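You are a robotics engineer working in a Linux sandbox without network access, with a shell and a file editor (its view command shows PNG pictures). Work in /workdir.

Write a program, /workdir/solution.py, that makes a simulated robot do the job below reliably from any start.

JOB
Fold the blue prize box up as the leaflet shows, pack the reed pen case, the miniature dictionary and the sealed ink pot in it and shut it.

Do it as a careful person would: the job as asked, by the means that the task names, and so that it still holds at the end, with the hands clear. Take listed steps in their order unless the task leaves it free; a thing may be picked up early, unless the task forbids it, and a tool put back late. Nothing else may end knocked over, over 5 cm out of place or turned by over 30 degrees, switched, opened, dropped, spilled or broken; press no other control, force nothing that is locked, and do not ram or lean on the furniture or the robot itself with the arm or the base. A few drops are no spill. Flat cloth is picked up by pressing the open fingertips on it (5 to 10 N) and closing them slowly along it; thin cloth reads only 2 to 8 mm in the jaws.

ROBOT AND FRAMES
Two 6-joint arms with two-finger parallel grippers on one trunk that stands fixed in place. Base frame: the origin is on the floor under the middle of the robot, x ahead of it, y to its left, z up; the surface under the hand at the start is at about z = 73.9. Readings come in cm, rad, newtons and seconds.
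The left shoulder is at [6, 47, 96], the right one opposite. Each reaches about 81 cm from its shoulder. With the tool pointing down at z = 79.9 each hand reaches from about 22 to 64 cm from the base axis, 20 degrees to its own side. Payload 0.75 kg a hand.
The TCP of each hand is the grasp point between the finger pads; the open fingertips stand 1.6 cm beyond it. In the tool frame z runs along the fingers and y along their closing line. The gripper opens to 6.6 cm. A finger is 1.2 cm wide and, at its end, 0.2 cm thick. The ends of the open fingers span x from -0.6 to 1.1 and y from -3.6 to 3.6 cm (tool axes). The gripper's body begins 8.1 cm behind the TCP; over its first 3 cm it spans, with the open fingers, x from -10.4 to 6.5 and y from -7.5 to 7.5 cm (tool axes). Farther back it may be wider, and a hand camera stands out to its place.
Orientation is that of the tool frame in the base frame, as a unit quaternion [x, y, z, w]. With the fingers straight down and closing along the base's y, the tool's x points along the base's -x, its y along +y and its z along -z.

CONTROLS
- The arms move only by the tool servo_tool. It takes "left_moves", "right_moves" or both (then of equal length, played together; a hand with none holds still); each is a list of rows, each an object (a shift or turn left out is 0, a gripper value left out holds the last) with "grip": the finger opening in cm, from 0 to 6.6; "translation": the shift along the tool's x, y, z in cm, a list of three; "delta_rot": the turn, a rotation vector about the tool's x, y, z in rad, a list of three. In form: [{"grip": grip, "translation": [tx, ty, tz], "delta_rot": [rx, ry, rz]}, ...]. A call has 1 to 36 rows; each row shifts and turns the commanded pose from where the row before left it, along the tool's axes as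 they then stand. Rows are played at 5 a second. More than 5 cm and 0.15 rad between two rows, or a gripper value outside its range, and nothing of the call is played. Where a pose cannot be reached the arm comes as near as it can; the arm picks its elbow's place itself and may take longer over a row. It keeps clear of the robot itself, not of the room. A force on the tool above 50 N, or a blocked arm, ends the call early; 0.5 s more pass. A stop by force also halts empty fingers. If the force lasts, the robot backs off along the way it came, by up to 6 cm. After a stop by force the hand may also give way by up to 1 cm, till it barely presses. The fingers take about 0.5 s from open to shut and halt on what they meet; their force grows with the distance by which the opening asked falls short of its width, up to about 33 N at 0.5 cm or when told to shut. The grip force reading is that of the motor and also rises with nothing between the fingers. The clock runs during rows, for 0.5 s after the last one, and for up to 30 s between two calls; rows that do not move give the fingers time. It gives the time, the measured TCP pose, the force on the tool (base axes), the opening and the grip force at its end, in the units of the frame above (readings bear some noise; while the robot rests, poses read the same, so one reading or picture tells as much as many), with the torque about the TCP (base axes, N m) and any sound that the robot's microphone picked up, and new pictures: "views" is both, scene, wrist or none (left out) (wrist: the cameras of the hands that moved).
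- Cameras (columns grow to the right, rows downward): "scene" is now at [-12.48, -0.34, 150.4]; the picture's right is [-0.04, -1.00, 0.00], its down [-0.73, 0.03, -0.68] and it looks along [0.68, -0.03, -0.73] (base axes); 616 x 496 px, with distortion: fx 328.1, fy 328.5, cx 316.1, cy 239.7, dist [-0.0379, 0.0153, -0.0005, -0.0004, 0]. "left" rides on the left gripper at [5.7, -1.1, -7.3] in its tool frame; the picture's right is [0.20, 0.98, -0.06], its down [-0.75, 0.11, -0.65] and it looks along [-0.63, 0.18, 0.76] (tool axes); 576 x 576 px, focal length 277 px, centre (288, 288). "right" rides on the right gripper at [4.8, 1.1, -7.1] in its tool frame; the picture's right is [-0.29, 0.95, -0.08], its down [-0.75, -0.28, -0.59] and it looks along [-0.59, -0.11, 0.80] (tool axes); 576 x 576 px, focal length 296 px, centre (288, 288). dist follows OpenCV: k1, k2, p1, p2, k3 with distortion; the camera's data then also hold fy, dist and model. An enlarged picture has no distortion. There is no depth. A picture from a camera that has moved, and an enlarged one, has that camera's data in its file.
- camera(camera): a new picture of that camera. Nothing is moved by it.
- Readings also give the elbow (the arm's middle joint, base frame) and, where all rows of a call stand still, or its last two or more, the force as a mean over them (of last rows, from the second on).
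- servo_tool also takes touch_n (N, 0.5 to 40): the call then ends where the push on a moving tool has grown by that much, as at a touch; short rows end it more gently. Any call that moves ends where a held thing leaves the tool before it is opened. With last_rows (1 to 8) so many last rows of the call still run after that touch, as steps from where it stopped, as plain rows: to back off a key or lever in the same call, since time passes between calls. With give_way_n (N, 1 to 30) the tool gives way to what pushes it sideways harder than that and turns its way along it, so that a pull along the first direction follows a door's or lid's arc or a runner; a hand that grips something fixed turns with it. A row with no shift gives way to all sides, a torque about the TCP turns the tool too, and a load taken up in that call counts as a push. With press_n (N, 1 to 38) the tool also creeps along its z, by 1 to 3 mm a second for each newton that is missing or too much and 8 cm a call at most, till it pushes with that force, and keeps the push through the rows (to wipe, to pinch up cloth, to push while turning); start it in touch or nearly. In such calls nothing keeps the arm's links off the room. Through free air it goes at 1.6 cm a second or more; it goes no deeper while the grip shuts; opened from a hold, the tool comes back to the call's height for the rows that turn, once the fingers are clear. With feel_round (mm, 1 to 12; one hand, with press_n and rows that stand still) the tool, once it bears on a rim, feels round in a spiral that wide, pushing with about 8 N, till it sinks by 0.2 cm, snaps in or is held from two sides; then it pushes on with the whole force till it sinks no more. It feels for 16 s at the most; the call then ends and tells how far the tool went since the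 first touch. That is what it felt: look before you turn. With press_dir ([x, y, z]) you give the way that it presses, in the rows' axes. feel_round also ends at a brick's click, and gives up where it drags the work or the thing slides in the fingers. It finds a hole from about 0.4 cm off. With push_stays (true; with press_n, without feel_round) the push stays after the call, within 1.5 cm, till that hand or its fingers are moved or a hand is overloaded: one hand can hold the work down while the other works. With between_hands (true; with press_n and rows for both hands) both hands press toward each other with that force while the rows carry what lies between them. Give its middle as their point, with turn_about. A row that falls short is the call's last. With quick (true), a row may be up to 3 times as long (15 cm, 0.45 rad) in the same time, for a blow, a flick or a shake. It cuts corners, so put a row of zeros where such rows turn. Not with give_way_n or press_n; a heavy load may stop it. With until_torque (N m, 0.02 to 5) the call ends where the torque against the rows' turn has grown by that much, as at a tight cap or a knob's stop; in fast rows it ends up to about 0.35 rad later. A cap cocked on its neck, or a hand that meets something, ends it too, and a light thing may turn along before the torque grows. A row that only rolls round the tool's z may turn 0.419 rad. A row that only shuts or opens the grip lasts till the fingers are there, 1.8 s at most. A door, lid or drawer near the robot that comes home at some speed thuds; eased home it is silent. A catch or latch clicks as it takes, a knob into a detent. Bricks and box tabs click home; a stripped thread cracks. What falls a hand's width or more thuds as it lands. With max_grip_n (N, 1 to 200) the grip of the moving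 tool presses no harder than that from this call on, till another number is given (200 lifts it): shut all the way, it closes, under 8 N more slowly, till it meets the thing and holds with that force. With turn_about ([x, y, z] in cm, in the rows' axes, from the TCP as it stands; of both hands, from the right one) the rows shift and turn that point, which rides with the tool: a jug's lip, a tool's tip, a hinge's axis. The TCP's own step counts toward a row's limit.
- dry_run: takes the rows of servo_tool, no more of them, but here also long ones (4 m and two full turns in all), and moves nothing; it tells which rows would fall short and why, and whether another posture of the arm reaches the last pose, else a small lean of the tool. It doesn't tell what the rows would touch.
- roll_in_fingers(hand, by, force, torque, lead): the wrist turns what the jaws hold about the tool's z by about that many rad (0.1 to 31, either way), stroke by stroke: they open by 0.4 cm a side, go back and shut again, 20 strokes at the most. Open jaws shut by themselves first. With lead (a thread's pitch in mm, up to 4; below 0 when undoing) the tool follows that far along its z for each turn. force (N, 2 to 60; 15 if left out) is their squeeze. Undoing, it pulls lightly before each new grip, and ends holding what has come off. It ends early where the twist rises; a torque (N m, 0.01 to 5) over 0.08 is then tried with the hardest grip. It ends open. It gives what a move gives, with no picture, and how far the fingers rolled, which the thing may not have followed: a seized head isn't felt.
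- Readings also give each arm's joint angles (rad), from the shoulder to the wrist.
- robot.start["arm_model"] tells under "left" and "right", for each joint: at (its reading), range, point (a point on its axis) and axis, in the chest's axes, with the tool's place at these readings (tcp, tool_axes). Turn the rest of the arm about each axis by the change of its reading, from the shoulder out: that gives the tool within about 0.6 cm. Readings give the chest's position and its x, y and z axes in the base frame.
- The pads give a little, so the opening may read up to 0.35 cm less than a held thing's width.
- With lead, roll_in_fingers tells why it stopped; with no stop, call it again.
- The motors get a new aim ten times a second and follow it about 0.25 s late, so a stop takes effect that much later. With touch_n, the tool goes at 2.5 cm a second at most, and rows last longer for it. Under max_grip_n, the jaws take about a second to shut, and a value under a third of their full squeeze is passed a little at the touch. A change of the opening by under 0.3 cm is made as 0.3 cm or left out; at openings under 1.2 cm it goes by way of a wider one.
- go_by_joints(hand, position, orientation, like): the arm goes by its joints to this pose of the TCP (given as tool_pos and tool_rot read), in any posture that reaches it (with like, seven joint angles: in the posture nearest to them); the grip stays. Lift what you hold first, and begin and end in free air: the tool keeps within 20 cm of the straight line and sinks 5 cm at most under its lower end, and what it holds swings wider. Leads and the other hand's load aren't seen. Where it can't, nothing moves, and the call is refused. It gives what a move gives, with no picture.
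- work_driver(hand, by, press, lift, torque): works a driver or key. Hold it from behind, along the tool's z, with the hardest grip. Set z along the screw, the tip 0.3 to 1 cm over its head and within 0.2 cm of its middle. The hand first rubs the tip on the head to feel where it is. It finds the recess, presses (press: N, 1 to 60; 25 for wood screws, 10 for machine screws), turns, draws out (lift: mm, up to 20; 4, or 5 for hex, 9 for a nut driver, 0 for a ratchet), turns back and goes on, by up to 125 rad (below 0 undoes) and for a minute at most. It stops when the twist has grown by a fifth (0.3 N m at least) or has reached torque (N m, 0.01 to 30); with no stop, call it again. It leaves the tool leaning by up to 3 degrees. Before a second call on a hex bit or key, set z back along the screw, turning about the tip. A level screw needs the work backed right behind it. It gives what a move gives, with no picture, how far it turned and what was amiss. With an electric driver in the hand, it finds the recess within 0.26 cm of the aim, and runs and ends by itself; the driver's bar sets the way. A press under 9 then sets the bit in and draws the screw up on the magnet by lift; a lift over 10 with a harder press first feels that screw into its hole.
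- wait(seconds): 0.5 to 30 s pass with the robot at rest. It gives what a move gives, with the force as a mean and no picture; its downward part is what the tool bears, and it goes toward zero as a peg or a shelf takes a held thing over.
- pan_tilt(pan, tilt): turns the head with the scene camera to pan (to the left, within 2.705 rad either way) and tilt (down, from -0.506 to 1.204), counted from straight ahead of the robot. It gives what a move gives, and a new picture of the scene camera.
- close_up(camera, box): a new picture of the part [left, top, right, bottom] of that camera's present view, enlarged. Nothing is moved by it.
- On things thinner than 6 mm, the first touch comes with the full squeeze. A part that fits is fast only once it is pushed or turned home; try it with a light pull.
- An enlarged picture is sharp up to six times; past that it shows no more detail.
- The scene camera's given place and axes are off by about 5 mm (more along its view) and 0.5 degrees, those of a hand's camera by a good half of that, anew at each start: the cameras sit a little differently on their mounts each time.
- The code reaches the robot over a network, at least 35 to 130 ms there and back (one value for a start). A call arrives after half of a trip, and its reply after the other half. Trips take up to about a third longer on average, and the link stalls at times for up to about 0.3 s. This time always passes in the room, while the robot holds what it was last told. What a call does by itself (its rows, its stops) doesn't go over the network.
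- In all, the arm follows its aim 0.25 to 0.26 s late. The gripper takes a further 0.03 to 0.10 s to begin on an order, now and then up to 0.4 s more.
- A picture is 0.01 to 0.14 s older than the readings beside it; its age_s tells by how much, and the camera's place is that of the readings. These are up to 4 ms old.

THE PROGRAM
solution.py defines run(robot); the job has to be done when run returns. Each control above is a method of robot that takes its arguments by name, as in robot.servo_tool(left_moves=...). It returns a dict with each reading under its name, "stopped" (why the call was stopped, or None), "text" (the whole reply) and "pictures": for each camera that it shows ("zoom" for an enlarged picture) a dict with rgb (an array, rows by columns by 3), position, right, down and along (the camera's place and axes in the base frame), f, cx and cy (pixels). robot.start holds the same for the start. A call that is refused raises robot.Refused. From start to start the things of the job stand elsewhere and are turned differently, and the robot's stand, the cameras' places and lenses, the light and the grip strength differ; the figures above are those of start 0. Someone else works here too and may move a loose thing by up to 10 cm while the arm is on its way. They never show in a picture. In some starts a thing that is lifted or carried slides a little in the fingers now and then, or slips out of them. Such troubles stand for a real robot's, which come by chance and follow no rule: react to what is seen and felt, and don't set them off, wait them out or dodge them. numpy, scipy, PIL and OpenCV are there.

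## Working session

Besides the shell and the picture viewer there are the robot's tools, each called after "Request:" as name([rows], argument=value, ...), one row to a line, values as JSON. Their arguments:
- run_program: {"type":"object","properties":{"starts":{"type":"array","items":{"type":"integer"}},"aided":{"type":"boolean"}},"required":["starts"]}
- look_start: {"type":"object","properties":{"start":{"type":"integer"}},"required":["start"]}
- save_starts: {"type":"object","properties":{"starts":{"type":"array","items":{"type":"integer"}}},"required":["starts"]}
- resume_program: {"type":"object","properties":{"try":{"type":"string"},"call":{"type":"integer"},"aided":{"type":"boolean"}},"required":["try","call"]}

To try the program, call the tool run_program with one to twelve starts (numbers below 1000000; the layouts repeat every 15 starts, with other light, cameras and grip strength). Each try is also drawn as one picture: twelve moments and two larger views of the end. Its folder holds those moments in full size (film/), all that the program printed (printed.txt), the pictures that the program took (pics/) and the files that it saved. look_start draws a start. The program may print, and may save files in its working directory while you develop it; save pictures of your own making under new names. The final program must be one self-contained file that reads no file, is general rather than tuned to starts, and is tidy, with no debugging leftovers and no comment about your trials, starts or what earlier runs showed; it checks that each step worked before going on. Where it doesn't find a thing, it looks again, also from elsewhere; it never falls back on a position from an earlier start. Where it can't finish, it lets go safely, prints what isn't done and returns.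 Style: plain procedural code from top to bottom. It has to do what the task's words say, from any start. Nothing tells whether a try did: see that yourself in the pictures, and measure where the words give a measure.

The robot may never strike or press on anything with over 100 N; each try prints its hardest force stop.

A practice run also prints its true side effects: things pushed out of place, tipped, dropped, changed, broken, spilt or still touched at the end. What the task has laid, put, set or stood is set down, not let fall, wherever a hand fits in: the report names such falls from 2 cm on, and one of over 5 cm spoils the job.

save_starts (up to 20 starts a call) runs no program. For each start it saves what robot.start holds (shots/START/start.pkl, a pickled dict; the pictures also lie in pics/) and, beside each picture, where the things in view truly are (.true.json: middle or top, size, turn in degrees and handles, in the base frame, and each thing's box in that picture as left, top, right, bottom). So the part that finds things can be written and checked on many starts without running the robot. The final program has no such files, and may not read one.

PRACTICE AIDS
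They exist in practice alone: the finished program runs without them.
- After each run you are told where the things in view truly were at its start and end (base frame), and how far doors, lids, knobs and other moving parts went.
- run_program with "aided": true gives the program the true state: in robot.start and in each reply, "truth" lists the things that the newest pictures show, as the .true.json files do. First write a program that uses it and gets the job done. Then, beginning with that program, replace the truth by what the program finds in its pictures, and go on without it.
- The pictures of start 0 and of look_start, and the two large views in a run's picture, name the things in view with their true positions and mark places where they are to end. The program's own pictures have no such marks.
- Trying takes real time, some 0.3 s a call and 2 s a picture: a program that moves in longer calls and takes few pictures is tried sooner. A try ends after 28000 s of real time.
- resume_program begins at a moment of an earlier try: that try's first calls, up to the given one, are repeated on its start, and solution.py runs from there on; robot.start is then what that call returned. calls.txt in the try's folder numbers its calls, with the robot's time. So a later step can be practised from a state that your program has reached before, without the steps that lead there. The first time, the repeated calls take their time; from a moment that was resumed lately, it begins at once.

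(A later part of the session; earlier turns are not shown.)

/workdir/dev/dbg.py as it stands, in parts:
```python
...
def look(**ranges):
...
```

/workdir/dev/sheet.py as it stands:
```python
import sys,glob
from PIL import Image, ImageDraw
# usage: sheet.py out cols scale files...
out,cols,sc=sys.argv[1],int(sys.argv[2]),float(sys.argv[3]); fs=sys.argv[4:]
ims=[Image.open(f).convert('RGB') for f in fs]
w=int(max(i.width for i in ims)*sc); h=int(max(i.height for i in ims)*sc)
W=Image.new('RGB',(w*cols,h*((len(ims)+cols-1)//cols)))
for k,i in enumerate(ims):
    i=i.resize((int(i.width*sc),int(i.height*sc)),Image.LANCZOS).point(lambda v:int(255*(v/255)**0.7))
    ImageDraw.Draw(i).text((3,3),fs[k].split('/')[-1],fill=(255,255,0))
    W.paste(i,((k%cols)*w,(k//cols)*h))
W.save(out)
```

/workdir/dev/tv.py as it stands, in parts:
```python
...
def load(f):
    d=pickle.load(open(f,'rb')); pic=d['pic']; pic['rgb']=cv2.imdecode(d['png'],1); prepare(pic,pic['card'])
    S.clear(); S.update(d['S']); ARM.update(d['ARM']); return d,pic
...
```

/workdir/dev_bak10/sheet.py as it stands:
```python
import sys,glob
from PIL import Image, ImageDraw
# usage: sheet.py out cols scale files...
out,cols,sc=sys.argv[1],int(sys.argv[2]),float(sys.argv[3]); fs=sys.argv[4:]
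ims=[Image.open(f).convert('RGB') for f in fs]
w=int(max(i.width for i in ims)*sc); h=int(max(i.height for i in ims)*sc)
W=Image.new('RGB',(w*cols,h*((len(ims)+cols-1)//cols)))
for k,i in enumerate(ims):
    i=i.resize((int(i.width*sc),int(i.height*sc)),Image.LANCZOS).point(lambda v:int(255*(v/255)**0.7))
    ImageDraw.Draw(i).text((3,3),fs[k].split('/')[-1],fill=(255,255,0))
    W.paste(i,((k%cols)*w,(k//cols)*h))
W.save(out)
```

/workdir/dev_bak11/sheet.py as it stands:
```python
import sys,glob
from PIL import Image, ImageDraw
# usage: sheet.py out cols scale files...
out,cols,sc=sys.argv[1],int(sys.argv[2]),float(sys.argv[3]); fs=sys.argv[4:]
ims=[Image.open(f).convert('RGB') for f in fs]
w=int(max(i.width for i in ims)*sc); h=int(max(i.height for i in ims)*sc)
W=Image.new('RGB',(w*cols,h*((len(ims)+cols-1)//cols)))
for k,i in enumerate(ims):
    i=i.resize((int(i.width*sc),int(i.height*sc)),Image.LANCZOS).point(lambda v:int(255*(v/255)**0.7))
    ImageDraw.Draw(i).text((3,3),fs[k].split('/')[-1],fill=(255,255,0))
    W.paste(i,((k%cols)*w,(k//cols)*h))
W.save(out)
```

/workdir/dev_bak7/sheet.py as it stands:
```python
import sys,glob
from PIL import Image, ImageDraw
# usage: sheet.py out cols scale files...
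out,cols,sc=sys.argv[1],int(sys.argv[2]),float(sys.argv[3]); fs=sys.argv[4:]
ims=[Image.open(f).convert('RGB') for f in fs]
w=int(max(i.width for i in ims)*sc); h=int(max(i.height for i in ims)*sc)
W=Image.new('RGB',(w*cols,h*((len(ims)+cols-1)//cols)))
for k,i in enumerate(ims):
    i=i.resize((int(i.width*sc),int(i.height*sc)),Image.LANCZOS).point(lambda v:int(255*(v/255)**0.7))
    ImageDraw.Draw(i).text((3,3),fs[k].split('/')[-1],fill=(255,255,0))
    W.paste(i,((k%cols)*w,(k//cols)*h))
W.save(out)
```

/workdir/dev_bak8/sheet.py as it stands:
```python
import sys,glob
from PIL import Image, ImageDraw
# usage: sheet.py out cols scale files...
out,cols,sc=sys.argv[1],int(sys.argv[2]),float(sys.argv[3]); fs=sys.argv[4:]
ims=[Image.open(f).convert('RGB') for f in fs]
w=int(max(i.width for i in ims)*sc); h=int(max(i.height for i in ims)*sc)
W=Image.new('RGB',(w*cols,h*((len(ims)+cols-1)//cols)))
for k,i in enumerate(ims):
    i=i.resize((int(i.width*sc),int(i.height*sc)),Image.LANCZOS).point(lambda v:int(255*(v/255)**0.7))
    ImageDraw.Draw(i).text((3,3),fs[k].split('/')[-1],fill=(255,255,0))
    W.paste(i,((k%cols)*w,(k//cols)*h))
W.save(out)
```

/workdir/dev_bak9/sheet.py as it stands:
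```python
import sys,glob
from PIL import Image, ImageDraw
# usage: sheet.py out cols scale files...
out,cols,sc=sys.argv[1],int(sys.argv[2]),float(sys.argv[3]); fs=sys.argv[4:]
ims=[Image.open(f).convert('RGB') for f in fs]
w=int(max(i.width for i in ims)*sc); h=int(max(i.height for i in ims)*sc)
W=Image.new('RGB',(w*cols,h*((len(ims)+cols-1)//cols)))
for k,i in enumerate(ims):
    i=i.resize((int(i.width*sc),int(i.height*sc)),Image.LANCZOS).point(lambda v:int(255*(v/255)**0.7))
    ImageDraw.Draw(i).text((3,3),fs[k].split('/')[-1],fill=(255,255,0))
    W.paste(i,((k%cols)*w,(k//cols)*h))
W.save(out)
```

Request:
run_program(starts=[111,112,113,114,115,116,117,118,119,120], aided=true)

```text
start 111: the program ran to its end; ended at 963 s after 459 calls; force stops 0; side effects: none; picture: runs/135_start111/film.png
truly, at the start (base frame, cm): blue prize box middle [40.3, -6.4, 74.6], turned 4.0 degrees; reed pen case middle [40.1, 31.8, 75.5], turned 10.0 degrees; blue prize box inside top [40.3, -6.2, 74.7], turned 4.0 degrees; miniature dictionary middle [50.1, -36.1, 75.8], turned -127.0 degrees; sealed ink pot middle [54.5, -25.7, 76.2], turned -128.0 degrees; blue prize box inner wall middle [41.3, -20.1, 74.6], turned to 0.0 degrees (shut 90.0, open 0.0); blue prize box wall top middle [41.1, -17.7, 74.6], turned to -0.0 degrees (shut 90.0, open 0.0); blue prize box front wall middle [40.9, -15.2, 74.6], turned to -0.0 degrees (shut 90.0, open 0.0); blue prize box left front ear middle [30.2, -16.1, 74.6], turned to -0.0 degrees (shut 90.0, open 0.0); blue prize box right front ear middle [51.7, -14.7, 74.6], turned to -0.0 degrees (shut 90.0, open 0.0); blue prize box left side middle [29.6, -7.1, 74.6], turned to 0.0 degrees (shut 90.0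, open 0.0); blue prize box left back ear middle [29.0, 1.6, 74.6], turned to 0.0 degrees (shut 90.0, open 0.0); blue prize box left lid wing middle [29.4, 10.3, 74.6], turned to 0.0 degrees (shut 90.0, open 0.0); blue prize box right side middle [51.1, -5.7, 74.6], turned to 0.0 degrees (shut 90.0, open 0.0); blue prize box back wall middle [39.7, 2.4, 74.6], turned to -0.0 degrees (shut 90.0, open 0.0); blue prize box lid middle [39.2, 10.7, 74.6], turned to -0.0 degrees (shut 90.0, open 0.0)
truly, at the end (base frame, cm): blue prize box middle [38.6, -6.8, 74.6], turned 0.0 degrees; reed pen case middle [38.5, -2.4, 75.8], turned 0.0 degrees; blue prize box inside top [38.6, -6.6, 74.7], turned 0.0 degrees; blue prize box wall top middle [38.5, -13.1, 78.9], turned to 83.1 degrees (shut 90.0, open 0.0); blue prize box left front ear middle [32.6, -13.1, 76.8], turned to 89.5 degrees (shut 90.0, open 0.0); blue prize box front wall middle [38.5, -13.5, 76.7], turned to 89.3 degrees (shut 90.0, open 0.0); wooden spindle middle [43.6, -75.5, 83.5], turned -85.0 degrees; blue prize box inner wall middle [38.5, -12.8, 76.8], turned to 95.9 degrees (shut 90.0, open 0.0); blue prize box lid flap middle [38.5, -12.3, 76.8], turned to 85.1 degrees (shut 90.0, open 0.0); blue prize box left side middle [29.9, -6.8, 76.7], turned to 89.4 degrees (shut 90.0, open 0.0); wooden spindle middle [43.9, -80.0, 83.5], turned -85.0 degrees; blue prize box left lid wing middle [30.4, -6.3, 77.1], turned to 92.4 degrees (shut 90.0, open 0.0); blue prize box lid middle [38.6, -6.1, 78.7], turned to 94.5 degrees (shut 90.0, open 0.0)
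truly, parts that move: blue prize box inner wall turns from 90 (shut) to 0 (open) degrees: 0 at the start, 0 to 124.7 on the way, 95.9 at the end; blue prize box wall top turns from 90 (shut) to 0 (open) degrees: -0 at the start, -0 to 88.8 on the way, 83.1 at the end; blue prize box front wall turns from 90 (shut) to 0 (open) degrees: -0 at the start, -0.1 to 90.7 on the way, 89.3 at the end; blue prize box left front ear turns from 90 (shut) to 0 (open) degrees: -0 at the start, -23 to 146.8 on the way, 89.5 at the end; blue prize box right front ear turns from 90 (shut) to 0 (open) degrees: -0 at the start, -23.6 to 146.9 on the way, 89.5 at the end; blue prize box left side turns from 90 (shut) to 0 (open) degrees: 0 at the start, 0 to 144.1 on the way, 89.4 at the end; blue prize box left back ear turns from 90 (shut) to 0 (open) degrees: 0 at the start, -23 to 145.5 on the way, 89.9 at the end; blue prize box left lid wing turns from 90 (shut) to 0 (open) degrees: 0 at the start, 0 to 156.1 on the way, 92.4 at the end
The box is folded, packed and shut.

start 112: the program ran to its end; ended at 1079 s after 534 calls; force stops 0; side effects: none; picture: runs/135_start112/film.png
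truly, at the start (base frame, cm): blue prize box middle [44.2, -18.8, 75.0], turned 4.0 degrees; reed pen case middle [47.4, 19.0, 75.9], turned 10.0 degrees; blue prize box inside top [44.2, -18.6, 75.1], turned 4.0 degrees; miniature dictionary middle [53.6, -39.7, 76.2], turned -66.0 degrees; sealed ink pot middle [45.1, -41.8, 76.5], turned -88.0 degrees; blue prize box left lid wing middle [33.3, -2.0, 75.0], turned to 0.0 degrees (shut 90.0, open 0.0); blue prize box left back ear middle [32.9, -10.7, 75.0], turned to 0.0 degrees (shut 90.0, open 0.0); blue prize box lid middle [43.1, -1.7, 75.0], turned to -0.0 degrees (shut 90.0, open 0.0); blue prize box lid flap middle [42.6, 6.2, 75.0], turned to 0.0 degrees (shut 90.0, open 0.0); blue prize box back wall middle [43.6, -9.9, 75.0], turned to -0.0 degrees (shut 90.0, open 0.0); blue prize box inner wall middle [45.1, -32.5, 75.0], turned to 0.0 degrees (shut 90.0, open 0.0); blue prize box left side middle [33.4, -19.5, 75.0], turned to 0.0 degrees (shut 90.0, open 0.0); blue prize box left front ear middle [34.0, -28.5, 75.0], turned to -0.0 degrees (shut 90.0, open 0.0); blue prize box wall top middle [45.0, -30.0, 75.0], turned to -0.0 degrees (shut 90.0, open 0.0); blue prize box front wall middle [44.8, -27.6, 75.0], turned to -0.0 degrees (shut 90.0, open 0.0); blue prize box right lid wing middle [52.9, -0.8, 75.0], turned to 0.0 degrees (shut 90.0, open 0.0)
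truly, at the end (base frame, cm): blue prize box middle [39.7, -6.1, 75.0], turned 3.0 degrees; reed pen case middle [40.2, -1.8, 76.2], turned 3.0 degrees; blue prize box inside top [39.7, -5.9, 75.1], turned 3.0 degrees; blue prize box wall top middle [40.1, -12.5, 79.4], turned to 80.4 degrees (shut 90.0, open 0.0); blue prize box front wall middle [40.1, -12.8, 77.2], turned to 89.4 degrees (shut 90.0, open 0.0); blue prize box inner wall middle [40.1, -12.1, 77.3], turned to 98.5 degrees (shut 90.0, open 0.0); blue prize box lid flap middle [40.1, -11.6, 77.2], turned to 84.8 degrees (shut 90.0, open 0.0); blue prize box left side middle [31.1, -6.6, 77.2], turned to 89.4 degrees (shut 90.0, open 0.0); blue prize box left lid wing middle [31.6, -6.1, 77.5], turned to 92.2 degrees (shut 90.0, open 0.0); wooden spindle middle [26.9, -81.2, 83.4], turned -91.0 degrees; blue prize box lid middle [39.7, -5.4, 79.1], turned to 94.8 degrees (shut 90.0, open 0.0)
truly, parts that move: blue prize box left lid wing turns from 90 (shut) to 0 (open) degrees: 0 at the start, 0 to 156.6 on the way, 92.2 at the end; blue prize box left back ear turns from 90 (shut) to 0 (open) degrees: 0 at the start, -30.3 to 145.5 on the way, 90.7 at the end; blue prize box lid turns from 90 (shut) to 0 (open) degrees: -0 at the start, -1.4 to 94.8 on the way, 94.8 at the end; blue prize box lid flap turns from 90 (shut) to 0 (open) degrees: 0 at the start, -8.2 to 98.3 on the way, 84.8 at the end; blue prize box back wall turns from 90 (shut) to 0 (open) degrees: -0 at the start, -0.5 to 90.6 on the way, 88.1 at the end; blue prize box inner wall turns from 90 (shut) to 0 (open) degrees: 0 at the start, 0 to 124.1 on the way, 98.5 at the end; blue prize box left side turns from 90 (shut) to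 0 (open) degrees: 0 at the start, 0 to 147 on the way, 89.4 at the end; blue prize box left front ear turns from 90 (shut) to 0 (open) degrees: -0 at the start, -30.4 to 146.2 on the way, 89.5 at the end
failed start_fold near 112
pack miniature dictionary: stopped in row 7 (right hand): the held thing left the tool; the commanded pose is now the measured one
The box is folded, packed and shut.

start 113: the program ran to its end; ended at 1204 s after 554 calls; force stops 0; side effects: none; picture: runs/135_start113/film.png
truly, at the start (base frame, cm): blue prize box middle [47.6, -10.0, 73.1], turned 17.0 degrees; reed pen case middle [47.5, 34.0, 74.1], turned -17.0 degrees; blue prize box inside top [47.5, -9.8, 73.3], turned 17.0 degrees; miniature dictionary middle [66.7, -18.4, 74.4], turned -54.0 degrees; sealed ink pot middle [54.6, -28.8, 74.6], turned -79.0 degrees; blue prize box lid flap middle [40.5, 14.0, 73.1], turned to 0.0 degrees (shut 90.0, open 0.0); blue prize box left front ear middle [39.8, -21.7, 73.1], turned to -0.0 degrees (shut 90.0, open 0.0); blue prize box left lid wing middle [33.2, 3.9, 73.1], turned to 0.0 degrees (shut 90.0, open 0.0); blue prize box lid middle [42.7, 6.4, 73.1], turned to -0.0 degrees (shut 90.0, open 0.0); blue prize box left side middle [37.2, -13.1, 73.1], turned to 0.0 degrees (shut 90.0, open 0.0); blue prize box front wall middle [50.1, -18.4, 73.1], turned to -0.0 degrees (shut 90.0, open 0.0); blue prize box wall top middle [50.8, -20.8, 73.1], turned to -0.0 degrees (shut 90.0, open 0.0); blue prize box inner wall middle [51.5, -23.2, 73.1], turned to 0.0 degrees (shut 90.0, open 0.0); blue prize box left back ear middle [34.7, -4.6, 73.1], turned to 0.0 degrees (shut 90.0, open 0.0); blue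 prize box right lid wing middle [52.0, 9.5, 73.1], turned to 0.0 degrees (shut 90.0, open 0.0); blue prize box back wall middle [45.1, -1.5, 73.1], turned to -0.0 degrees (shut 90.0, open 0.0)
truly, at the end (base frame, cm): blue prize box middle [40.5, -5.5, 73.1], turned 1.0 degrees; reed pen case middle [40.9, -1.4, 74.4], turned 0.0 degrees; blue prize box wall top middle [40.6, -11.9, 77.5], turned to 77.6 degrees (shut 90.0, open 0.0); blue prize box left front ear middle [34.6, -11.9, 75.3], turned to 89.5 degrees (shut 90.0, open 0.0); blue prize box front wall middle [40.6, -12.2, 75.3], turned to 89.5 degrees (shut 90.0, open 0.0); blue prize box inner wall middle [40.6, -11.5, 75.5], turned to 101.2 degrees (shut 90.0, open 0.0); blue prize box lid flap middle [40.5, -11.0, 75.6], turned to 85.9 degrees (shut 90.0, open 0.0)
truly, parts that move: blue prize box lid flap turns from 90 (shut) to 0 (open) degrees: 0 at the start, -6.7 to 98.3 on the way, 85.9 at the end; blue prize box left front ear turns from 90 (shut) to 0 (open) degrees: -0 at the start, -17.6 to 147.5 on the way, 89.5 at the end; blue prize box left lid wing turns from 90 (shut) to 0 (open) degrees: 0 at the start, 0 to 156.1 on the way, 91.8 at the end; blue prize box lid turns from 90 (shut) to 0 (open) degrees: -0 at the start, -0.2 to 93.6 on the way, 93.6 at the end; blue prize box left side turns from 90 (shut) to 0 (open) degrees: 0 at the start, 0 to 142.4 on the way, 89.2 at the end; blue prize box front wall turns from 90 (shut) to 0 (open) degrees: -0 at the start, -0.1 to 90.9 on the way, 89.5 at the end; blue prize box wall top turns from 90 (shut) to 0 (open) degrees: -0 at the start, -1.6 to 82.7 on the way, 77.6 at the end; blue prize box inner wall turns from 90 (shut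) to 0 (open) degrees: 0 at the start, 0 to 123.6 on the way, 101.2 at the end
failed start_fold far 149
failed roll_front  325
The box is folded, packed and shut.

start 114: the program ran to its end; ended at 1020 s after 493 calls; force stops 0; side effects: none; picture: runs/135_start114/film.png
truly, at the start (base frame, cm): blue prize box middle [49.0, -7.7, 74.9], turned 4.0 degrees; reed pen case middle [56.9, 27.8, 75.9], turned -32.0 degrees; blue prize box inside top [48.9, -7.5, 75.1], turned 4.0 degrees; miniature dictionary middle [56.7, -33.8, 76.1], turned -91.0 degrees; sealed ink pot middle [30.9, -35.5, 76.4], turned -85.0 degrees; blue prize box inner wall middle [50.0, -21.4, 74.9], turned to 0.0 degrees (shut 90.0, open 0.0); blue prize box left front ear middle [38.8, -17.5, 74.9], turned to -0.0 degrees (shut 90.0, open 0.0); blue prize box wall top middle [49.8, -19.0, 74.9], turned to -0.0 degrees (shut 90.0, open 0.0); blue prize box front wall middle [49.6, -16.5, 74.9], turned to -0.0 degrees (shut 90.0, open 0.0); blue prize box left back ear middle [37.5, 0.2, 74.9], turned to 0.0 degrees (shut 90.0, open 0.0); blue prize box left lid wing middle [37.9, 8.9, 74.9], turned to 0.0 degrees (shut 90.0, open 0.0); blue prize box left side middle [38.2, -8.5, 74.9], turned to 0.0 degrees (shut 90.0, open 0.0); blue prize box right front ear middle [60.4, -15.9, 74.9], turned to -0.0 degrees (shut 90.0, open 0.0); blue prize box lid middle [47.7, 9.4, 74.9], turned to -0.0 degrees (shut 90.0, open 0.0); blue prize box back wall middle [48.3, 1.1, 74.9], turned to -0.0 degrees (shut 90.0, open 0.0); blue prize box right side middle [59.7, -6.9, 74.9], turned to 0.0 degrees (shut 90.0, open 0.0)
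truly, at the end (base frame, cm): blue prize box middle [39.7, -5.3, 74.9], turned 0.0 degrees; reed pen case middle [40.0, -0.6, 76.2], turned -1.0 degrees; blue prize box wall top middle [39.7, -11.6, 79.3], turned to 81.4 degrees (shut 90.0, open 0.0); blue prize box left front ear middle [33.8, -11.6, 77.1], turned to 89.5 degrees (shut 90.0, open 0.0); blue prize box front wall middle [39.7, -12.0, 77.1], turned to 89.4 degrees (shut 90.0, open 0.0); blue prize box inner wall middle [39.7, -11.3, 77.2], turned to 97.6 degrees (shut 90.0, open 0.0); blue prize box lid flap middle [39.7, -10.8, 77.2], turned to 85.2 degrees (shut 90.0, open 0.0); blue prize box left side middle [31.1, -5.3, 77.1], turned to 89.3 degrees (shut 90.0, open 0.0); blue prize box left lid wing middle [31.6, -4.8, 77.5], turned to 90.9 degrees (shut 90.0, open 0.0); blue prize box lid middle [39.7, -4.6, 79.1], turned to 94.3 degrees (shut 90.0, open 0.0)
truly, parts that move: blue prize box inner wall turns from 90 (shut) to 0 (open) degrees: 0 at the start, 0 to 124.8 on the way, 97.6 at the end; blue prize box left front ear turns from 90 (shut) to 0 (open) degrees: -0 at the start, -59.8 to 146.4 on the way, 89.5 at the end; blue prize box wall top turns from 90 (shut) to 0 (open) degrees: -0 at the start, -0 to 86.7 on the way, 81.4 at the end; blue prize box front wall turns from 90 (shut) to 0 (open) degrees: -0 at the start, -0.1 to 90.8 on the way, 89.4 at the end; blue prize box left back ear turns from 90 (shut) to 0 (open) degrees: 0 at the start, -59.8 to 147.2 on the way, 90.7 at the end; blue prize box left lid wing turns from 90 (shut) to 0 (open) degrees: 0 at the start, 0 to 156.8 on the way, 90.9 at the end; blue prize box left side turns from 90 (shut) to 0 (open) degrees: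 0 at the start, 0 to 154.8 on the way, 89.3 at the end; blue prize box right front ear turns from 90 (shut) to 0 (open) degrees: -0 at the start, -14.7 to 147.9 on the way, 89.5 at the end
failed slide_box  51
The box is folded, packed and shut.

start 115: the program ran to its end; ended at 1049 s after 512 calls; force stops 0; side effects: none; picture: runs/135_start115/film.png
truly, at the start (base frame, cm): blue prize box middle [42.3, -16.5, 74.7], turned -9.0 degrees; reed pen case middle [52.0, 20.1, 75.7], turned -10.0 degrees; blue prize box inside top [42.3, -16.4, 74.9], turned -9.0 degrees; miniature dictionary middle [60.5, -35.7, 75.9], turned -59.0 degrees; sealed ink pot middle [34.9, -35.3, 76.2], turned -122.0 degrees; blue prize box left lid wing middle [35.3, 2.2, 74.7], turned to 0.0 degrees (shut 90.0, open 0.0); blue prize box left back ear middle [33.0, -6.2, 74.7], turned to 0.0 degrees (shut 90.0, open 0.0); blue prize box lid middle [44.9, 0.4, 74.7], turned to -0.0 degrees (shut 90.0, open 0.0); blue prize box lid flap middle [46.2, 8.2, 74.7], turned to 0.0 degrees (shut 90.0, open 0.0); blue prize box back wall middle [43.7, -7.8, 74.7], turned to -0.0 degrees (shut 90.0, open 0.0); blue prize box left front ear middle [30.2, -23.8, 74.7], turned to -0.0 degrees (shut 90.0, open 0.0); blue prize box inner wall middle [40.2, -30.1, 74.7], turned to 0.0 degrees (shut 90.0, open 0.0); blue prize box wall top middle [40.6, -27.7, 74.7], turned to -0.0 degrees (shut 90.0, open 0.0); blue prize box left side middle [31.6, -14.9, 74.7], turned to 0.0 degrees (shut 90.0, open 0.0); blue prize box front wall middle [40.9, -25.2, 74.7], turned to -0.0 degrees (shut 90.0, open 0.0); blue prize box right lid wing middle [54.7, -0.8, 74.7],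 turned to 0.0 degrees (shut 90.0, open 0.0)
truly, at the end (base frame, cm): blue prize box middle [39.2, -6.0, 74.7], turned 0.0 degrees; reed pen case middle [39.2, -1.5, 76.0], turned -2.0 degrees; blue prize box inside top [39.2, -5.9, 74.9], turned 0.0 degrees; blue prize box wall top middle [39.2, -12.4, 79.1], turned to 77.2 degrees (shut 90.0, open 0.0); blue prize box left front ear middle [33.2, -12.4, 76.9], turned to 89.5 degrees (shut 90.0, open 0.0); blue prize box front wall middle [39.2, -12.7, 76.9], turned to 89.5 degrees (shut 90.0, open 0.0); blue prize box inner wall middle [39.2, -12.0, 77.1], turned to 101.6 degrees (shut 90.0, open 0.0); blue prize box lid flap middle [39.2, -11.5, 77.1], turned to 85.8 degrees (shut 90.0, open 0.0); blue prize box left side middle [30.5, -6.1, 76.9], turned to 89.2 degrees (shut 90.0, open 0.0); blue prize box left lid wing middle [31.1, -5.6, 77.3], turned to 94.1 degrees (shut 90.0, open 0.0); blue prize box lid middle [39.1, -5.3, 78.9], turned to 93.8 degrees (shut 90.0, open 0.0)
truly, parts that move: blue prize box left lid wing turns from 90 (shut) to 0 (open) degrees: 0 at the start, 0 to 159.6 on the way, 94.1 at the end; blue prize box left back ear turns from 90 (shut) to 0 (open) degrees: 0 at the start, -52.8 to 143.3 on the way, 90.3 at the end; blue prize box lid turns from 90 (shut) to 0 (open) degrees: -0 at the start, -0.1 to 93.8 on the way, 93.8 at the end; blue prize box lid flap turns from 90 (shut) to 0 (open) degrees: 0 at the start, -6.7 to 99 on the way, 85.8 at the end; blue prize box back wall turns from 90 (shut) to 0 (open) degrees: -0 at the start, -0.4 to 90.6 on the way, 87.7 at the end; blue prize box left front ear turns from 90 (shut) to 0 (open) degrees: -0 at the start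, -52.8 to 146.3 on the way, 89.5 at the end; blue prize box inner wall turns from 90 (shut) to 0 (open) degrees: 0 at the start, 0 to 124.5 on the way, 101.6 at the end; blue prize box wall top turns from 90 (shut) to 0 (open) degrees: -0 at the start, -0 to 84 on the way, 77.2 at the end
pack miniature dictionary: the grip has missed
The box is folded, packed and shut.

start 116: the program ran to its end; ended at 1030 s after 500 calls; force stops 0; side effects: none; picture: runs/135_start116/film.png
truly, at the start (base frame, cm): blue prize box middle [39.3, -10.8, 73.3], turned -1.0 degrees; reed pen case middle [55.5, 33.7, 74.2], turned -16.0 degrees; blue prize box inside top [39.3, -10.7, 73.4], turned -1.0 degrees; miniature dictionary middle [52.6, -32.3, 74.4], turned -119.0 degrees; sealed ink pot middle [35.8, -39.3, 74.7], turned -78.0 degrees; blue prize box lid middle [39.6, 6.3, 73.3], turned to -0.0 degrees (shut 90.0, open 0.0); blue prize box back wall middle [39.5, -2.0, 73.3], turned to -0.0 degrees (shut 90.0, open 0.0); blue prize box left lid wing middle [29.8, 6.7, 73.3], turned to 0.0 degrees (shut 90.0, open 0.0); blue prize box left back ear middle [28.7, -1.9, 73.3], turned to 0.0 degrees (shut 90.0, open 0.0); blue prize box lid flap middle [39.8, 14.1, 73.3], turned to 0.0 degrees (shut 90.0, open 0.0); blue prize box right lid wing middle [49.4, 6.4, 73.3], turned to 0.0 degrees (shut 90.0, open 0.0); blue prize box right back ear middle [50.3, -2.3, 73.3], turned to 0.0 degrees (shut 90.0, open 0.0); blue prize box left side middle [28.5, -10.6, 73.3], turned to 0.0 degrees (shut 90.0, open 0.0); blue prize box inner wall middle [39.0, -24.6, 73.3], turned to 0.0 degrees (shut 90.0, open 0.0); blue prize box wall top middle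 [39.1, -22.2, 73.3], turned to -0.0 degrees (shut 90.0, open 0.0); blue prize box right side middle [50.1, -11.0, 73.3], turned to 0.0 degrees (shut 90.0, open 0.0)
truly, at the end (base frame, cm): blue prize box middle [39.3, -6.0, 73.3], turned -1.0 degrees; reed pen case middle [39.6, -1.8, 74.5], turned -1.0 degrees; blue prize box wall top middle [39.2, -12.3, 77.6], turned to 82.1 degrees (shut 90.0, open 0.0); blue prize box left front ear middle [33.2, -12.2, 75.5], turned to 89.5 degrees (shut 90.0, open 0.0); blue prize box front wall middle [39.2, -12.6, 75.4], turned to 89.4 degrees (shut 90.0, open 0.0); blue prize box lid flap middle [39.2, -11.6, 76.0], turned to 90.6 degrees (shut 90.0, open 0.0); blue prize box inner wall middle [39.2, -11.9, 75.5], turned to 96.9 degrees (shut 90.0, open 0.0); wooden spindle middle [38.5, -79.5, 81.2], turned -125.0 degrees; blue prize box left lid wing middle [31.2, -5.6, 76.0], turned to 95.0 degrees (shut 90.0, open 0.0)
truly, parts that move: blue prize box lid turns from 90 (shut) to 0 (open) degrees: -0 at the start, -0.2 to 89.4 on the way, 89.4 at the end; blue prize box back wall turns from 90 (shut) to 0 (open) degrees: -0 at the start, -0.6 to 90.9 on the way, 90.6 at the end; blue prize box left lid wing turns from 90 (shut) to 0 (open) degrees: 0 at the start, 0 to 161.3 on the way, 95 at the end; blue prize box left back ear turns from 90 (shut) to 0 (open) degrees: 0 at the start, -33.8 to 148.6 on the way, 92.4 at the end; blue prize box lid flap turns from 90 (shut) to 0 (open) degrees: 0 at the start, -10.3 to 101.8 on the way, 90.6 at the end; blue prize box right lid wing turns from 90 (shut) to 0 (open) degrees: 0 at the start, 0 to 161.2 on the way, 95.7 at the end; blue prize box right back ear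 turns from 90 (shut) to 0 (open) degrees: 0 at the start, -15.9 to 147.3 on the way, 90.4 at the end; blue prize box left side turns from 90 (shut) to 0 (open) degrees: 0 at the start, 0 to 147.9 on the way, 88.9 at the end
The box is folded, packed and shut.

start 117: the program ran to its end; ended at 1079 s after 519 calls; force stops 0; side effects: none; picture: runs/135_start117/film.png
truly, at the start (base frame, cm): blue prize box middle [43.8, -19.6, 74.0], turned -2.0 degrees; reed pen case middle [56.4, 27.9, 74.9], turned -46.0 degrees; blue prize box inside top [43.8, -19.5, 74.1], turned -2.0 degrees; miniature dictionary middle [46.6, -39.7, 75.0], turned -80.0 degrees; sealed ink pot middle [36.0, -38.6, 75.4], turned -124.0 degrees; blue prize box inner wall middle [43.2, -33.4, 74.0], turned to 0.0 degrees (shut 90.0, open 0.0); blue prize box wall top middle [43.3, -30.9, 74.0], turned to -0.0 degrees (shut 90.0, open 0.0); blue prize box front wall middle [43.4, -28.4, 74.0], turned to -0.0 degrees (shut 90.0, open 0.0); blue prize box left front ear middle [32.6, -28.2, 74.0], turned to -0.0 degrees (shut 90.0, open 0.0); blue prize box left lid wing middle [34.7, -1.8, 74.0], turned to 0.0 degrees (shut 90.0, open 0.0); blue prize box right front ear middle [54.2, -29.1, 74.0], turned to -0.0 degrees (shut 90.0, open 0.0); blue prize box left back ear middle [33.4, -10.4, 74.0], turned to 0.0 degrees (shut 90.0, open 0.0); blue prize box lid middle [44.5, -2.5, 74.0], turned to -0.0 degrees (shut 90.0, open 0.0); blue prize box left side middle [33.0, -19.2, 74.0], turned to 0.0 degrees (shut 90.0, open 0.0); blue prize box lid flap middle [44.8, 5.3, 74.0], turned to 0.0 degrees (shut 90.0, open 0.0); blue prize box right side middle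 [54.6, -20.1, 74.0], turned to 0.0 degrees (shut 90.0, open 0.0)
truly, at the end (base frame, cm): blue prize box middle [38.7, -7.0, 74.0], turned 4.0 degrees; reed pen case middle [38.3, -2.7, 75.2], turned 2.0 degrees; blue prize box inside top [38.7, -6.8, 74.1], turned 4.0 degrees; blue prize box wall top middle [39.1, -13.3, 78.3], turned to 79.6 degrees (shut 90.0, open 0.0); blue prize box left front ear middle [33.2, -13.7, 76.1], turned to 89.5 degrees (shut 90.0, open 0.0); blue prize box front wall middle [39.2, -13.7, 76.1], turned to 89.4 degrees (shut 90.0, open 0.0); blue prize box inner wall middle [39.1, -13.0, 76.3], turned to 99.3 degrees (shut 90.0, open 0.0); blue prize box lid flap middle [39.1, -12.5, 76.1], turned to 84.6 degrees (shut 90.0, open 0.0); blue prize box left side middle [30.1, -7.6, 76.1], turned to 89.5 degrees (shut 90.0, open 0.0); blue prize box left lid wing middle [30.5, -7.1, 76.4], turned to 91.9 degrees (shut 90.0, open 0.0); blue prize box lid middle [38.7, -6.3, 78.0], turned to 95.0 degrees (shut 90.0, open 0.0); wooden spindle middle [20.7, -81.9, 82.3], turned -92.0 degrees
truly, parts that move: blue prize box inner wall turns from 90 (shut) to 0 (open) degrees: 0 at the start, 0 to 123.9 on the way, 99.3 at the end; blue prize box wall top turns from 90 (shut) to 0 (open) degrees: -0 at the start, -0 to 86.1 on the way, 79.6 at the end; blue prize box front wall turns from 90 (shut) to 0 (open) degrees: -0 at the start, -0.1 to 90.7 on the way, 89.4 at the end; blue prize box left front ear turns from 90 (shut) to 0 (open) degrees: -0 at the start, -26.7 to 145 on the way, 89.5 at the end; blue prize box left lid wing turns from 90 (shut) to 0 (open) degrees: 0 at the start, 0 to 155.9 on the way, 91.9 at the end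; blue prize box right front ear turns from 90 (shut) to 0 (open) degrees: -0 at the start, -18.9 to 149.1 on the way, 89.5 at the end; blue prize box left back ear turns from 90 (shut) to 0 (open) degrees: 0 at the start, -26.7 to 146.9 on the way, 91.4 at the end; blue prize box lid turns from 90 (shut) to 0 (open) degrees: -0 at the start, -0.7 to 95 on the way, 95 at the end
The box is folded, packed and shut.

start 118: the program ran to its end; ended at 1069 s after 520 calls; force stops 0; side effects: none; picture: runs/135_start118/film.png
truly, at the start (base frame, cm): blue prize box middle [37.5, -15.6, 75.0], turned -1.0 degrees; reed pen case middle [50.6, 20.1, 76.0], turned -26.0 degrees; blue prize box inside top [37.5, -15.4, 75.2], turned -1.0 degrees; miniature dictionary middle [44.6, -38.6, 76.2], turned -111.0 degrees; sealed ink pot middle [32.5, -35.3, 76.7], turned -62.0 degrees; blue prize box left lid wing middle [28.0, 2.0, 75.0], turned to 0.0 degrees (shut 90.0, open 0.0); blue prize box left back ear middle [26.9, -6.6, 75.0], turned to 0.0 degrees (shut 90.0, open 0.0); blue prize box lid middle [37.8, 1.6, 75.0], turned to -0.0 degrees (shut 90.0, open 0.0); blue prize box inner wall middle [37.3, -29.3, 75.0], turned to 0.0 degrees (shut 90.0, open 0.0); blue prize box wall top middle [37.3, -26.9, 75.0], turned to -0.0 degrees (shut 90.0, open 0.0); blue prize box back wall middle [37.7, -6.7, 75.0], turned to -0.0 degrees (shut 90.0, open 0.0); blue prize box front wall middle [37.4, -24.4, 75.0], turned to -0.0 degrees (shut 90.0, open 0.0); blue prize box lid flap middle [37.9, 9.4, 75.0], turned to 0.0 degrees (shut 90.0, open 0.0); blue prize box left front ear middle [26.6, -24.4, 75.0], turned to -0.0 degrees (shut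 90.0, open 0.0); blue prize box left side middle [26.7, -15.4, 75.0], turned to 0.0 degrees (shut 90.0, open 0.0); blue prize box right front ear middle [48.2, -24.8, 75.0], turned to -0.0 degrees (shut 90.0, open 0.0)
truly, at the end (base frame, cm): blue prize box middle [39.6, -6.4, 75.0], turned 3.0 degrees; reed pen case middle [39.8, -1.9, 76.3], turned 2.0 degrees; blue prize box left front ear middle [34.0, -13.1, 77.2], turned to 89.5 degrees (shut 90.0, open 0.0); blue prize box wall top middle [39.9, -12.7, 79.4], turned to 88.0 degrees (shut 90.0, open 0.0); blue prize box front wall middle [40.0, -13.1, 77.2], turned to 89.3 degrees (shut 90.0, open 0.0); blue prize box inner wall middle [39.9, -12.3, 77.3], turned to 91.1 degrees (shut 90.0, open 0.0); blue prize box lid flap middle [39.9, -11.9, 77.4], turned to 85.6 degrees (shut 90.0, open 0.0); blue prize box left side middle [30.9, -6.9, 77.2], turned to 89.3 degrees (shut 90.0, open 0.0); blue prize box left lid wing middle [31.4, -6.4, 77.6], turned to 91.7 degrees (shut 90.0, open 0.0); blue prize box lid middle [39.5, -5.7, 79.2], turned to 93.9 degrees (shut 90.0, open 0.0)
truly, parts that move: blue prize box left lid wing turns from 90 (shut) to 0 (open) degrees: 0 at the start, 0 to 155.1 on the way, 91.7 at the end; blue prize box left back ear turns from 90 (shut) to 0 (open) degrees: 0 at the start, -24 to 148.3 on the way, 89.7 at the end; blue prize box lid turns from 90 (shut) to 0 (open) degrees: -0 at the start, -0.8 to 93.9 on the way, 93.9 at the end; blue prize box inner wall turns from 90 (shut) to 0 (open) degrees: 0 at the start, -0.3 to 109.6 on the way, 91.1 at the end; blue prize box wall top turns from 90 (shut) to 0 (open) degrees: -0 at the start, -0 to 98.6 on the way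, 88 at the end; blue prize box back wall turns from 90 (shut) to 0 (open) degrees: -0 at the start, -0.2 to 90.6 on the way, 87.4 at the end; blue prize box front wall turns from 90 (shut) to 0 (open) degrees: -0 at the start, -0.1 to 92.7 on the way, 89.3 at the end; blue prize box lid flap turns from 90 (shut) to 0 (open) degrees: 0 at the start, -7.5 to 98.3 on the way, 85.6 at the end
failed start_fold near 129
The box is folded, packed and shut.

start 119: the program ran to its end; ended at 1083 s after 531 calls; force stops 0; side effects: none; picture: runs/135_start119/film.png
truly, at the start (base frame, cm): blue prize box middle [45.2, 6.4, 73.2], turned 16.0 degrees; reed pen case middle [38.4, 48.3, 74.2], turned -32.0 degrees; blue prize box inside top [45.2, 6.5, 73.4], turned 16.0 degrees; miniature dictionary middle [61.3, -4.9, 74.4], turned -68.0 degrees; sealed ink pot middle [40.0, -21.0, 74.9], turned -70.0 degrees; blue prize box left front ear middle [37.3, -5.3, 73.2], turned to -0.0 degrees (shut 90.0, open 0.0); blue prize box lid middle [40.5, 22.8, 73.2], turned to -0.0 degrees (shut 90.0, open 0.0); blue prize box left lid wing middle [31.0, 20.4, 73.2], turned to 0.0 degrees (shut 90.0, open 0.0); blue prize box back wall middle [42.8, 14.9, 73.2], turned to -0.0 degrees (shut 90.0, open 0.0); blue prize box left back ear middle [32.4, 11.8, 73.2], turned to 0.0 degrees (shut 90.0, open 0.0); blue prize box left side middle [34.8, 3.4, 73.2], turned to 0.0 degrees (shut 90.0, open 0.0); blue prize box lid flap middle [38.4, 30.4, 73.2], turned to 0.0 degrees (shut 90.0, open 0.0); blue prize box front wall middle [47.6, -2.1, 73.2], turned to -0.0 degrees (shut 90.0, open 0.0); blue prize box wall top middle [48.3, -4.5, 73.2],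 turned to -0.0 degrees (shut 90.0, open 0.0); blue prize box right lid wing middle [49.9, 25.8, 73.2], turned to 0.0 degrees (shut 90.0, open 0.0); blue prize box inner wall middle [49.0, -6.9, 73.2], turned to 0.0 degrees (shut 90.0, open 0.0)
truly, at the end (base frame, cm): blue prize box middle [38.7, -6.7, 73.2], turned 2.0 degrees; reed pen case middle [38.4, -2.6, 74.5], turned 2.0 degrees; blue prize box inside top [38.7, -6.6, 73.4], turned 2.0 degrees; wooden spindle middle [41.8, -60.8, 81.9], turned -71.0 degrees; wooden spindle middle [43.2, -64.9, 81.9], turned -71.0 degrees; wooden spindle middle [44.6, -69.1, 81.9], turned -71.0 degrees; blue prize box wall top middle [38.9, -13.1, 77.6], turned to 82.1 degrees (shut 90.0, open 0.0); drilled block middle [43.9, -67.0, 75.2], turned -71.0 degrees; wooden spindle middle [46.1, -73.3, 81.9], turned -71.0 degrees; blue prize box front wall middle [38.9, -13.4, 75.4], turned to 89.4 degrees (shut 90.0, open 0.0); blue prize box inner wall middle [38.9, -12.7, 75.5], turned to 96.9 degrees (shut 90.0, open 0.0); blue prize box lid flap middle [38.9, -12.3, 75.4], turned to 84.6 degrees (shut 90.0, open 0.0); leaflet middle [66.0, 35.9, 86.4], turned -85.0 degrees; blue prize box left side middle [30.0, -7.0, 75.4], turned to 89.5 degrees (shut 90.0, open 0.0); blue prize box left lid wing middle [30.6, -6.5, 75.7], turned to 93.8 degrees (shut 90.0, open 0.0); blue prize box lid middle [38.7, -6.0, 77.3], turned to 95.0 degrees (shut 90.0, open 0.0)
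truly, parts that move: blue prize box left front ear turns from 90 (shut) to 0 (open) degrees: -0 at the start, -24.4 to 149 on the way, 89.5 at the end; blue prize box lid turns from 90 (shut) to 0 (open) degrees: -0 at the start, -0.5 to 95 on the way, 95 at the end; blue prize box left lid wing turns from 90 (shut) to 0 (open) degrees: 0 at the start, 0 to 159.5 on the way, 93.8 at the end; blue prize box back wall turns from 90 (shut) to 0 (open) degrees: -0 at the start, -0.5 to 90.6 on the way, 87.9 at the end; blue prize box left back ear turns from 90 (shut) to 0 (open) degrees: 0 at the start, -24.4 to 148.7 on the way, 90.4 at the end; blue prize box left side turns from 90 (shut) to 0 (open) degrees: 0 at the start, 0 to 144.7 on the way, 89.5 at the end; blue prize box lid flap turns from 90 (shut) to 0 (open) degrees: 0 at the start, -8.5 to 98.7 on the way, 84.6 at the end; blue prize box front wall turns from 90 (shut) to 0 (open) degrees: -0 at the start, -0.1 to 90.9 on the way, 89.4 at the end
pack miniature dictionary: stopped in row 6 (right hand): the held thing left the tool; the commanded pose is now the measured one
The box is folded, packed and shut.

start 120: the program ran to its end; ended at 1102 s after 533 calls; force stops 0; side effects: none; picture: runs/135_start120/film.png
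truly, at the start (base frame, cm): blue prize box middle [42.5, -12.3, 74.0], turned 2.0 degrees; reed pen case middle [42.8, 24.4, 75.0], turned -2.0 degrees; blue prize box inside top [42.5, -12.2, 74.2], turned 2.0 degrees; miniature dictionary middle [56.5, -37.8, 75.1], turned -62.0 degrees; sealed ink pot middle [36.2, -35.0, 75.5], turned -133.0 degrees; blue prize box inner wall middle [43.0, -26.1, 74.0], turned to 0.0 degrees (shut 90.0, open 0.0); blue prize box left lid wing middle [32.1, 4.7, 74.0], turned to 0.0 degrees (shut 90.0, open 0.0); blue prize box left back ear middle [31.4, -3.9, 74.0], turned to 0.0 degrees (shut 90.0, open 0.0); blue prize box wall top middle [42.9, -23.6, 74.0], turned to -0.0 degrees (shut 90.0, open 0.0); blue prize box front wall middle [42.8, -21.2, 74.0], turned to -0.0 degrees (shut 90.0, open 0.0); blue prize box lid middle [41.9, 4.8, 74.0], turned to -0.0 degrees (shut 90.0, open 0.0); blue prize box back wall middle [42.2, -3.5, 74.0], turned to -0.0 degrees (shut 90.0, open 0.0); blue prize box left front ear middle [32.0, -21.7, 74.0], turned to -0.0 degrees (shut 90.0, open 0.0); blue prize box left side middle [31.7, -12.7, 74.0], turned to 0.0 degrees (shut 90.0, open 0.0); blue prize box right front ear middle [53.6, -21.0, 74.0], turned to -0.0 degrees (shut 90.0, open 0.0); blue prize box lid flap middle [41.7, 12.6, 74.0], turned to 0.0 degrees (shut 90.0, open 0.0)
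truly, at the end (base frame, cm): blue prize box middle [38.0, -7.2, 74.0], turned 0.0 degrees; reed pen case middle [38.3, -2.5, 75.3], turned 0.0 degrees; blue prize box inside top [38.0, -7.0, 74.2], turned 0.0 degrees; blue prize box wall top middle [38.0, -13.5, 78.3], turned to 88.9 degrees (shut 90.0, open 0.0); blue prize box front wall middle [38.0, -13.9, 76.2], turned to 89.3 degrees (shut 90.0, open 0.0); blue prize box inner wall middle [38.0, -13.2, 76.2], turned to 90.2 degrees (shut 90.0, open 0.0); blue prize box lid flap middle [38.0, -12.7, 76.1], turned to 84.6 degrees (shut 90.0, open 0.0); blue prize box left side middle [29.4, -7.2, 76.2], turned to 89.5 degrees (shut 90.0, open 0.0); blue prize box left lid wing middle [29.9, -6.7, 76.5], turned to 91.2 degrees (shut 90.0, open 0.0); blue prize box lid middle [38.0, -6.5, 78.1], turned to 94.9 degrees (shut 90.0, open 0.0)
truly, parts that move: blue prize box inner wall turns from 90 (shut) to 0 (open) degrees: 0 at the start, -0.6 to 109.3 on the way, 90.2 at the end; blue prize box left lid wing turns from 90 (shut) to 0 (open) degrees: 0 at the start, 0 to 154.6 on the way, 91.2 at the end; blue prize box left back ear turns from 90 (shut) to 0 (open) degrees: 0 at the start, -5.3 to 147.4 on the way, 89.3 at the end; blue prize box wall top turns from 90 (shut) to 0 (open) degrees: -0 at the start, -0 to 97.7 on the way, 88.9 at the end; blue prize box front wall turns from 90 (shut) to 0 (open) degrees: -0 at the start, -0.1 to 93.9 on the way, 89.3 at the end; blue prize box lid turns from 90 (shut) to 0 (open) degrees: -0 at the start, -0.3 to 94.9 on the way, 94.9 at the end; blue prize box back wall turns from 90 (shut) to 0 (open) degrees: -0 at the start, -0.6 to 90.6 on the way, 87.2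 at the end; blue prize box left front ear turns from 90 (shut) to 0 (open) degrees: -0 at the start, -5.4 to 147.9 on the way, 89.5 at the end
failed start_fold far 157
The box is folded, packed and shut.
```

```bash
cd /workdir && for s in 111 112 113 114 115 116 117 118 119 120; do echo -n "$s "; awk '/^== /{s=$2} {for(i=1;i<=NF;i++) if($i ~ /^top=/) printf "%s%s:%s ", s, ($1=="held"?"h":""), substr($i,5)} /click/{printf "CLICK "}' runs/135_start$s/log.txt; echo; done; awk '/^== 18/{p=1} /^== 19/{p=0} p' runs/135_start113/log.txt | cut -c1-170
```

```text
111 17:3 17h:16 17:6 18:59 CLICK 18h:89 19h:87 23:85 25:83 
112 17:3 17h:18 17:7 18:59 CLICK 18h:86 19:84 24h:82 25:80 
113 17:4 17h:17 17:6 18:59 18h:69 18h:60 18h:58 18:39 18:59 CLICK 18h:83 19h:81 22:79 25:78 
114 17:3 17h:13 17:3 18:59 18h:69 CLICK 18h:87 19:85 23:83 25:81 
115 17h:14 17:2 18:58 CLICK 18h:84 19:82 19h:80 25:77 
116 17:3 17h:12 17:4 18:59 18h:71 CLICK 18h:86 19:85 25:82 
117 17:3 17h:15 17:5 18:59 18h:69 CLICK 18h:86 19:84 19h:82 25:80 
118 17:16 17h:44 17:23 18:71 CLICK 18h:90 
119 17:2 17h:16 17:6 18:59 18h:69 CLICK 18h:87 19h:84 25:82 
120 17:14 17h:45 17:24 18:72 CLICK 18h:91 25:89 
== 18 roll_front  #282 t537 real 511
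   look #290 d0.4 s0.75 (39.7 -3.7 -0.3) far=88 front=91 inner=120 near=88 near_fe=90 top=59  
   CHECK 291 {'hands': -0.2}
   held #299 far_fe=90 inner=106 top=69 [40.3, -3.9] 0.0 
   held #306 inner=111 top=60 [40.4, -4.3] 0.0 
   held #313  [40.4, -4.3] 0.0 
   held #320 top=58 [40.2, -4.2] 0.0 1
   look #325 d0.4 s0.91 (39.6 -3.9 1.2) far_fe=88 front=52 inner=71 near=85 near_fe=87 top=39  EST top 44/39 inner 67/71
   FAILED roll_front 
== 18 roll_front  #325 t658 real 666
   look #326 d0.0 s0.89 (39.6 -3.9 1.2)   
   look #328 d0.0 s0.89 (39.6 -3.9 1.2) far=83  
   look #330 d0.0 s0.88 (39.6 -3.9 1.2)   
   look #332 d0.0 s0.88 (39.6 -3.9 1.2)   
   look #344 d0.4 s0.75 (39.7 -3.7 0.5) far=89 far_fe=90 front=91 inner=121 near=89 near_fe=90 top=59  
   CHECK 345 {'hands': -0.1}
   [350 716s] heard: click, click
   held #353 inner=98 top=83 [40.2, -3.9] 0.0 
   look #358 d0.0 s0.74 (39.6 -3.7 0.5)   
```

```bash
cd /workdir && awk '/^== 26/{p=1} p' runs/135_start116/log.txt | cut -c1-150 | grep -v "look.*) $"; ls runs/135_start116/film; ls runs/135_start116/pics | tail -3
```

```text
== 26 pack case #393 t833 real 911
   see #395 scene case [1] [55.2 34.7] [16.1 39.9 -0.2] [13.6  2.8  2.2] err [0.1 0.2] 0
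   look #396 d0.0 s0.81 (39.4 -5.3 0.4)   
   see #398 left case [4] [54.9 34.7] [15.8 39.9 -0.2] [13.5  2.6  2.2] err [-0.2  0.2] -0
   CHECK 399 {'left far': -0.6}
   CHECK 404 {'left far': -1.7}
   THING case [55.5, 33.7, 74.2] -> [39.5, -1.8, 91.6] 0.0 1
   look #412 d0.0 s0.84 (39.4 -5.3 0.3)   
   THING case [39.5, -1.8, 91.6] -> [39.6, -1.9, 74.5] 0.0 0
   see #421 scene case [3] [39.5 -1.3] [0.2 4.  0.1] [13.7  2.7  2.2] err [-0.2  0.1] 0
   look #422 d0.0 s0.78 (39.4 -5.3 0.4)   
== 27 pack dictionary #422 t884 real 948
   see #423 scene dictionary [12] [ 52.1 -36.3] [ 12.5 -31.   -0.2] [7.6 4.9 2.2] err [ 0.2 -0.1] 1
   look #424 d0.0 s0.79 (39.4 -5.3 0.4)   
   see #426 right dictionary [8] [ 52.  -36.4] [ 12.4 -31.2  -0.2] [7.6 5.  2.4] err [ 0.1 -0.2] 0
   THING dictionary [51.3, -36.9, 74.4] -> [36.7, -7.2, 80.7] -91.0 0
   look #436 d0.0 s0.86 (39.4 -5.3 0.5)   
   THING dictionary [36.7, -7.2, 80.7] -> [36.6, -6.8, 74.7] -91.0 0
   see #442 scene dictionary [1] [36.5 -6.3] [-2.9 -1.   0.1] [7.9 5.  2.6] err [-0.2 -0. ] 0
   look #443 d0.1 s0.82 (39.5 -5.3 0.6)   
== 28 pack pot #443 t919 real 976
   see #444 scene pot [17] [ 36.2 -38.6] [ -3.6 -33.2  -0.1] [3.6 3.7 2.1] err [-0.3  0.2] 0
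   look #445 d0.0 s0.81 (39.5 -5.3 0.6)   
   see #447 right pot [28] [ 36.3 -38.9] [ -3.5 -33.5  -0.1] [3.6 3.8 2.1] err [-0.2 -0.1] -1
   CHECK 451 {'right q5': -0.4}
   THING pot [35.8, -39.3, 74.7] -> [44.1, -7.4, 81.1] -90.0 1
   look #455 d0.1 s0.81 (39.4 -5.3 0.5)   
   THING pot [44.1, -7.4, 81.1] -> [44.2, -7.1, 75.0] -90.0 0
   see #461 scene pot [0, 17, 192] [44.4 -6.4] [ 5.  -1.2  0.2] [3.6 3.6 2. ] err [-0.  0.] -0
   look #462 d0.1 s0.80 (39.5 -5.3 0.6)   
== 29 shut_lid  #462 t952 real 1003
   look #463 d0.0 s0.81 (39.5 -5.3 0.6)   
   look #465 d0.0 s0.84 (39.4 -5.3 0.6)   
   look #471 d0.0 s0.85 (39.4 -5.3 0.5)   
   look #477 d0.1 s0.77 (39.5 -5.3 0.1) back=91 far_be=97 lid=54 near_be=97  EST far_be 87/97 near_be 85/97
   insist right goal [-0.   -3.52  8.78] at [-0.03 -3.55  8.66] push [-0.   0.3 -0.4] F [4.2, 2.2, -1.0] w 3.77 0.9
   insist left goal [-0.    4.54  5.14] at [0.05 4.46 5.49] push [-0.   1.9  0. ] F [-0.2, 0.9, 3.4] w 6.32 0.2
   [487 1001s] stopped in row 14 (right hand): the held thing left the tool; the commanded pose is now the measured one
   held #493 far_be=90 flap=92 lid=88 near_be=92 [39.3, -6.0] -1.0 
   held #499  [39.3, -6.0] -1.0 
   look #500 d0.1 s0.75 (39.6 -5.4 0.3)   EST lid 92/88? flap 86/91 far_wing 90/96? near_wing 89/95
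00_0s.png
01_36s.png
02_75s.png
03_102s.png
04_155s.png
05_228s.png
06_321s.png
07_458s.png
08_645s.png
09_756s.png
10_889s.png
11_1030s.png
552_zoom.png
553_zoom.json
553_zoom.png
```

```bash
cd /workdir && python3 dev/sheet.py view/a.png 2 0.8 runs/135_start116/pics/553_zoom.png $(ls runs/135_start111/pics/*zoom.png | tail -1); python3 - <<'E'
import pickle,glob
for s in (116,111,118,119):
    r=pickle.load(open(sorted(glob.glob('/workdir/runs/135_start%d/s_*look.pkl'%s))[-1],'rb'))
    t=r['truth']; print(s,t['floor']['centre'][2],[(k,t[k]['centre'][2],t[k].get('size')) for k in ('sealed ink pot','lid')])
E
```

```text
116 73.3 [('sealed ink pot', 75.0, [4.0, 4.0, 3.1]), ('lid', 77.7, None)]
111 74.6 [('sealed ink pot', 76.5, [3.9, 3.9, 3.5]), ('lid', 78.7, None)]
118 75.0 [('sealed ink pot', 77.0, [3.6, 3.6, 3.5]), ('lid', 79.2, None)]
119 73.2 [('sealed ink pot', 75.2, [4.0, 4.0, 3.5]), ('lid', 77.3, None)]
```

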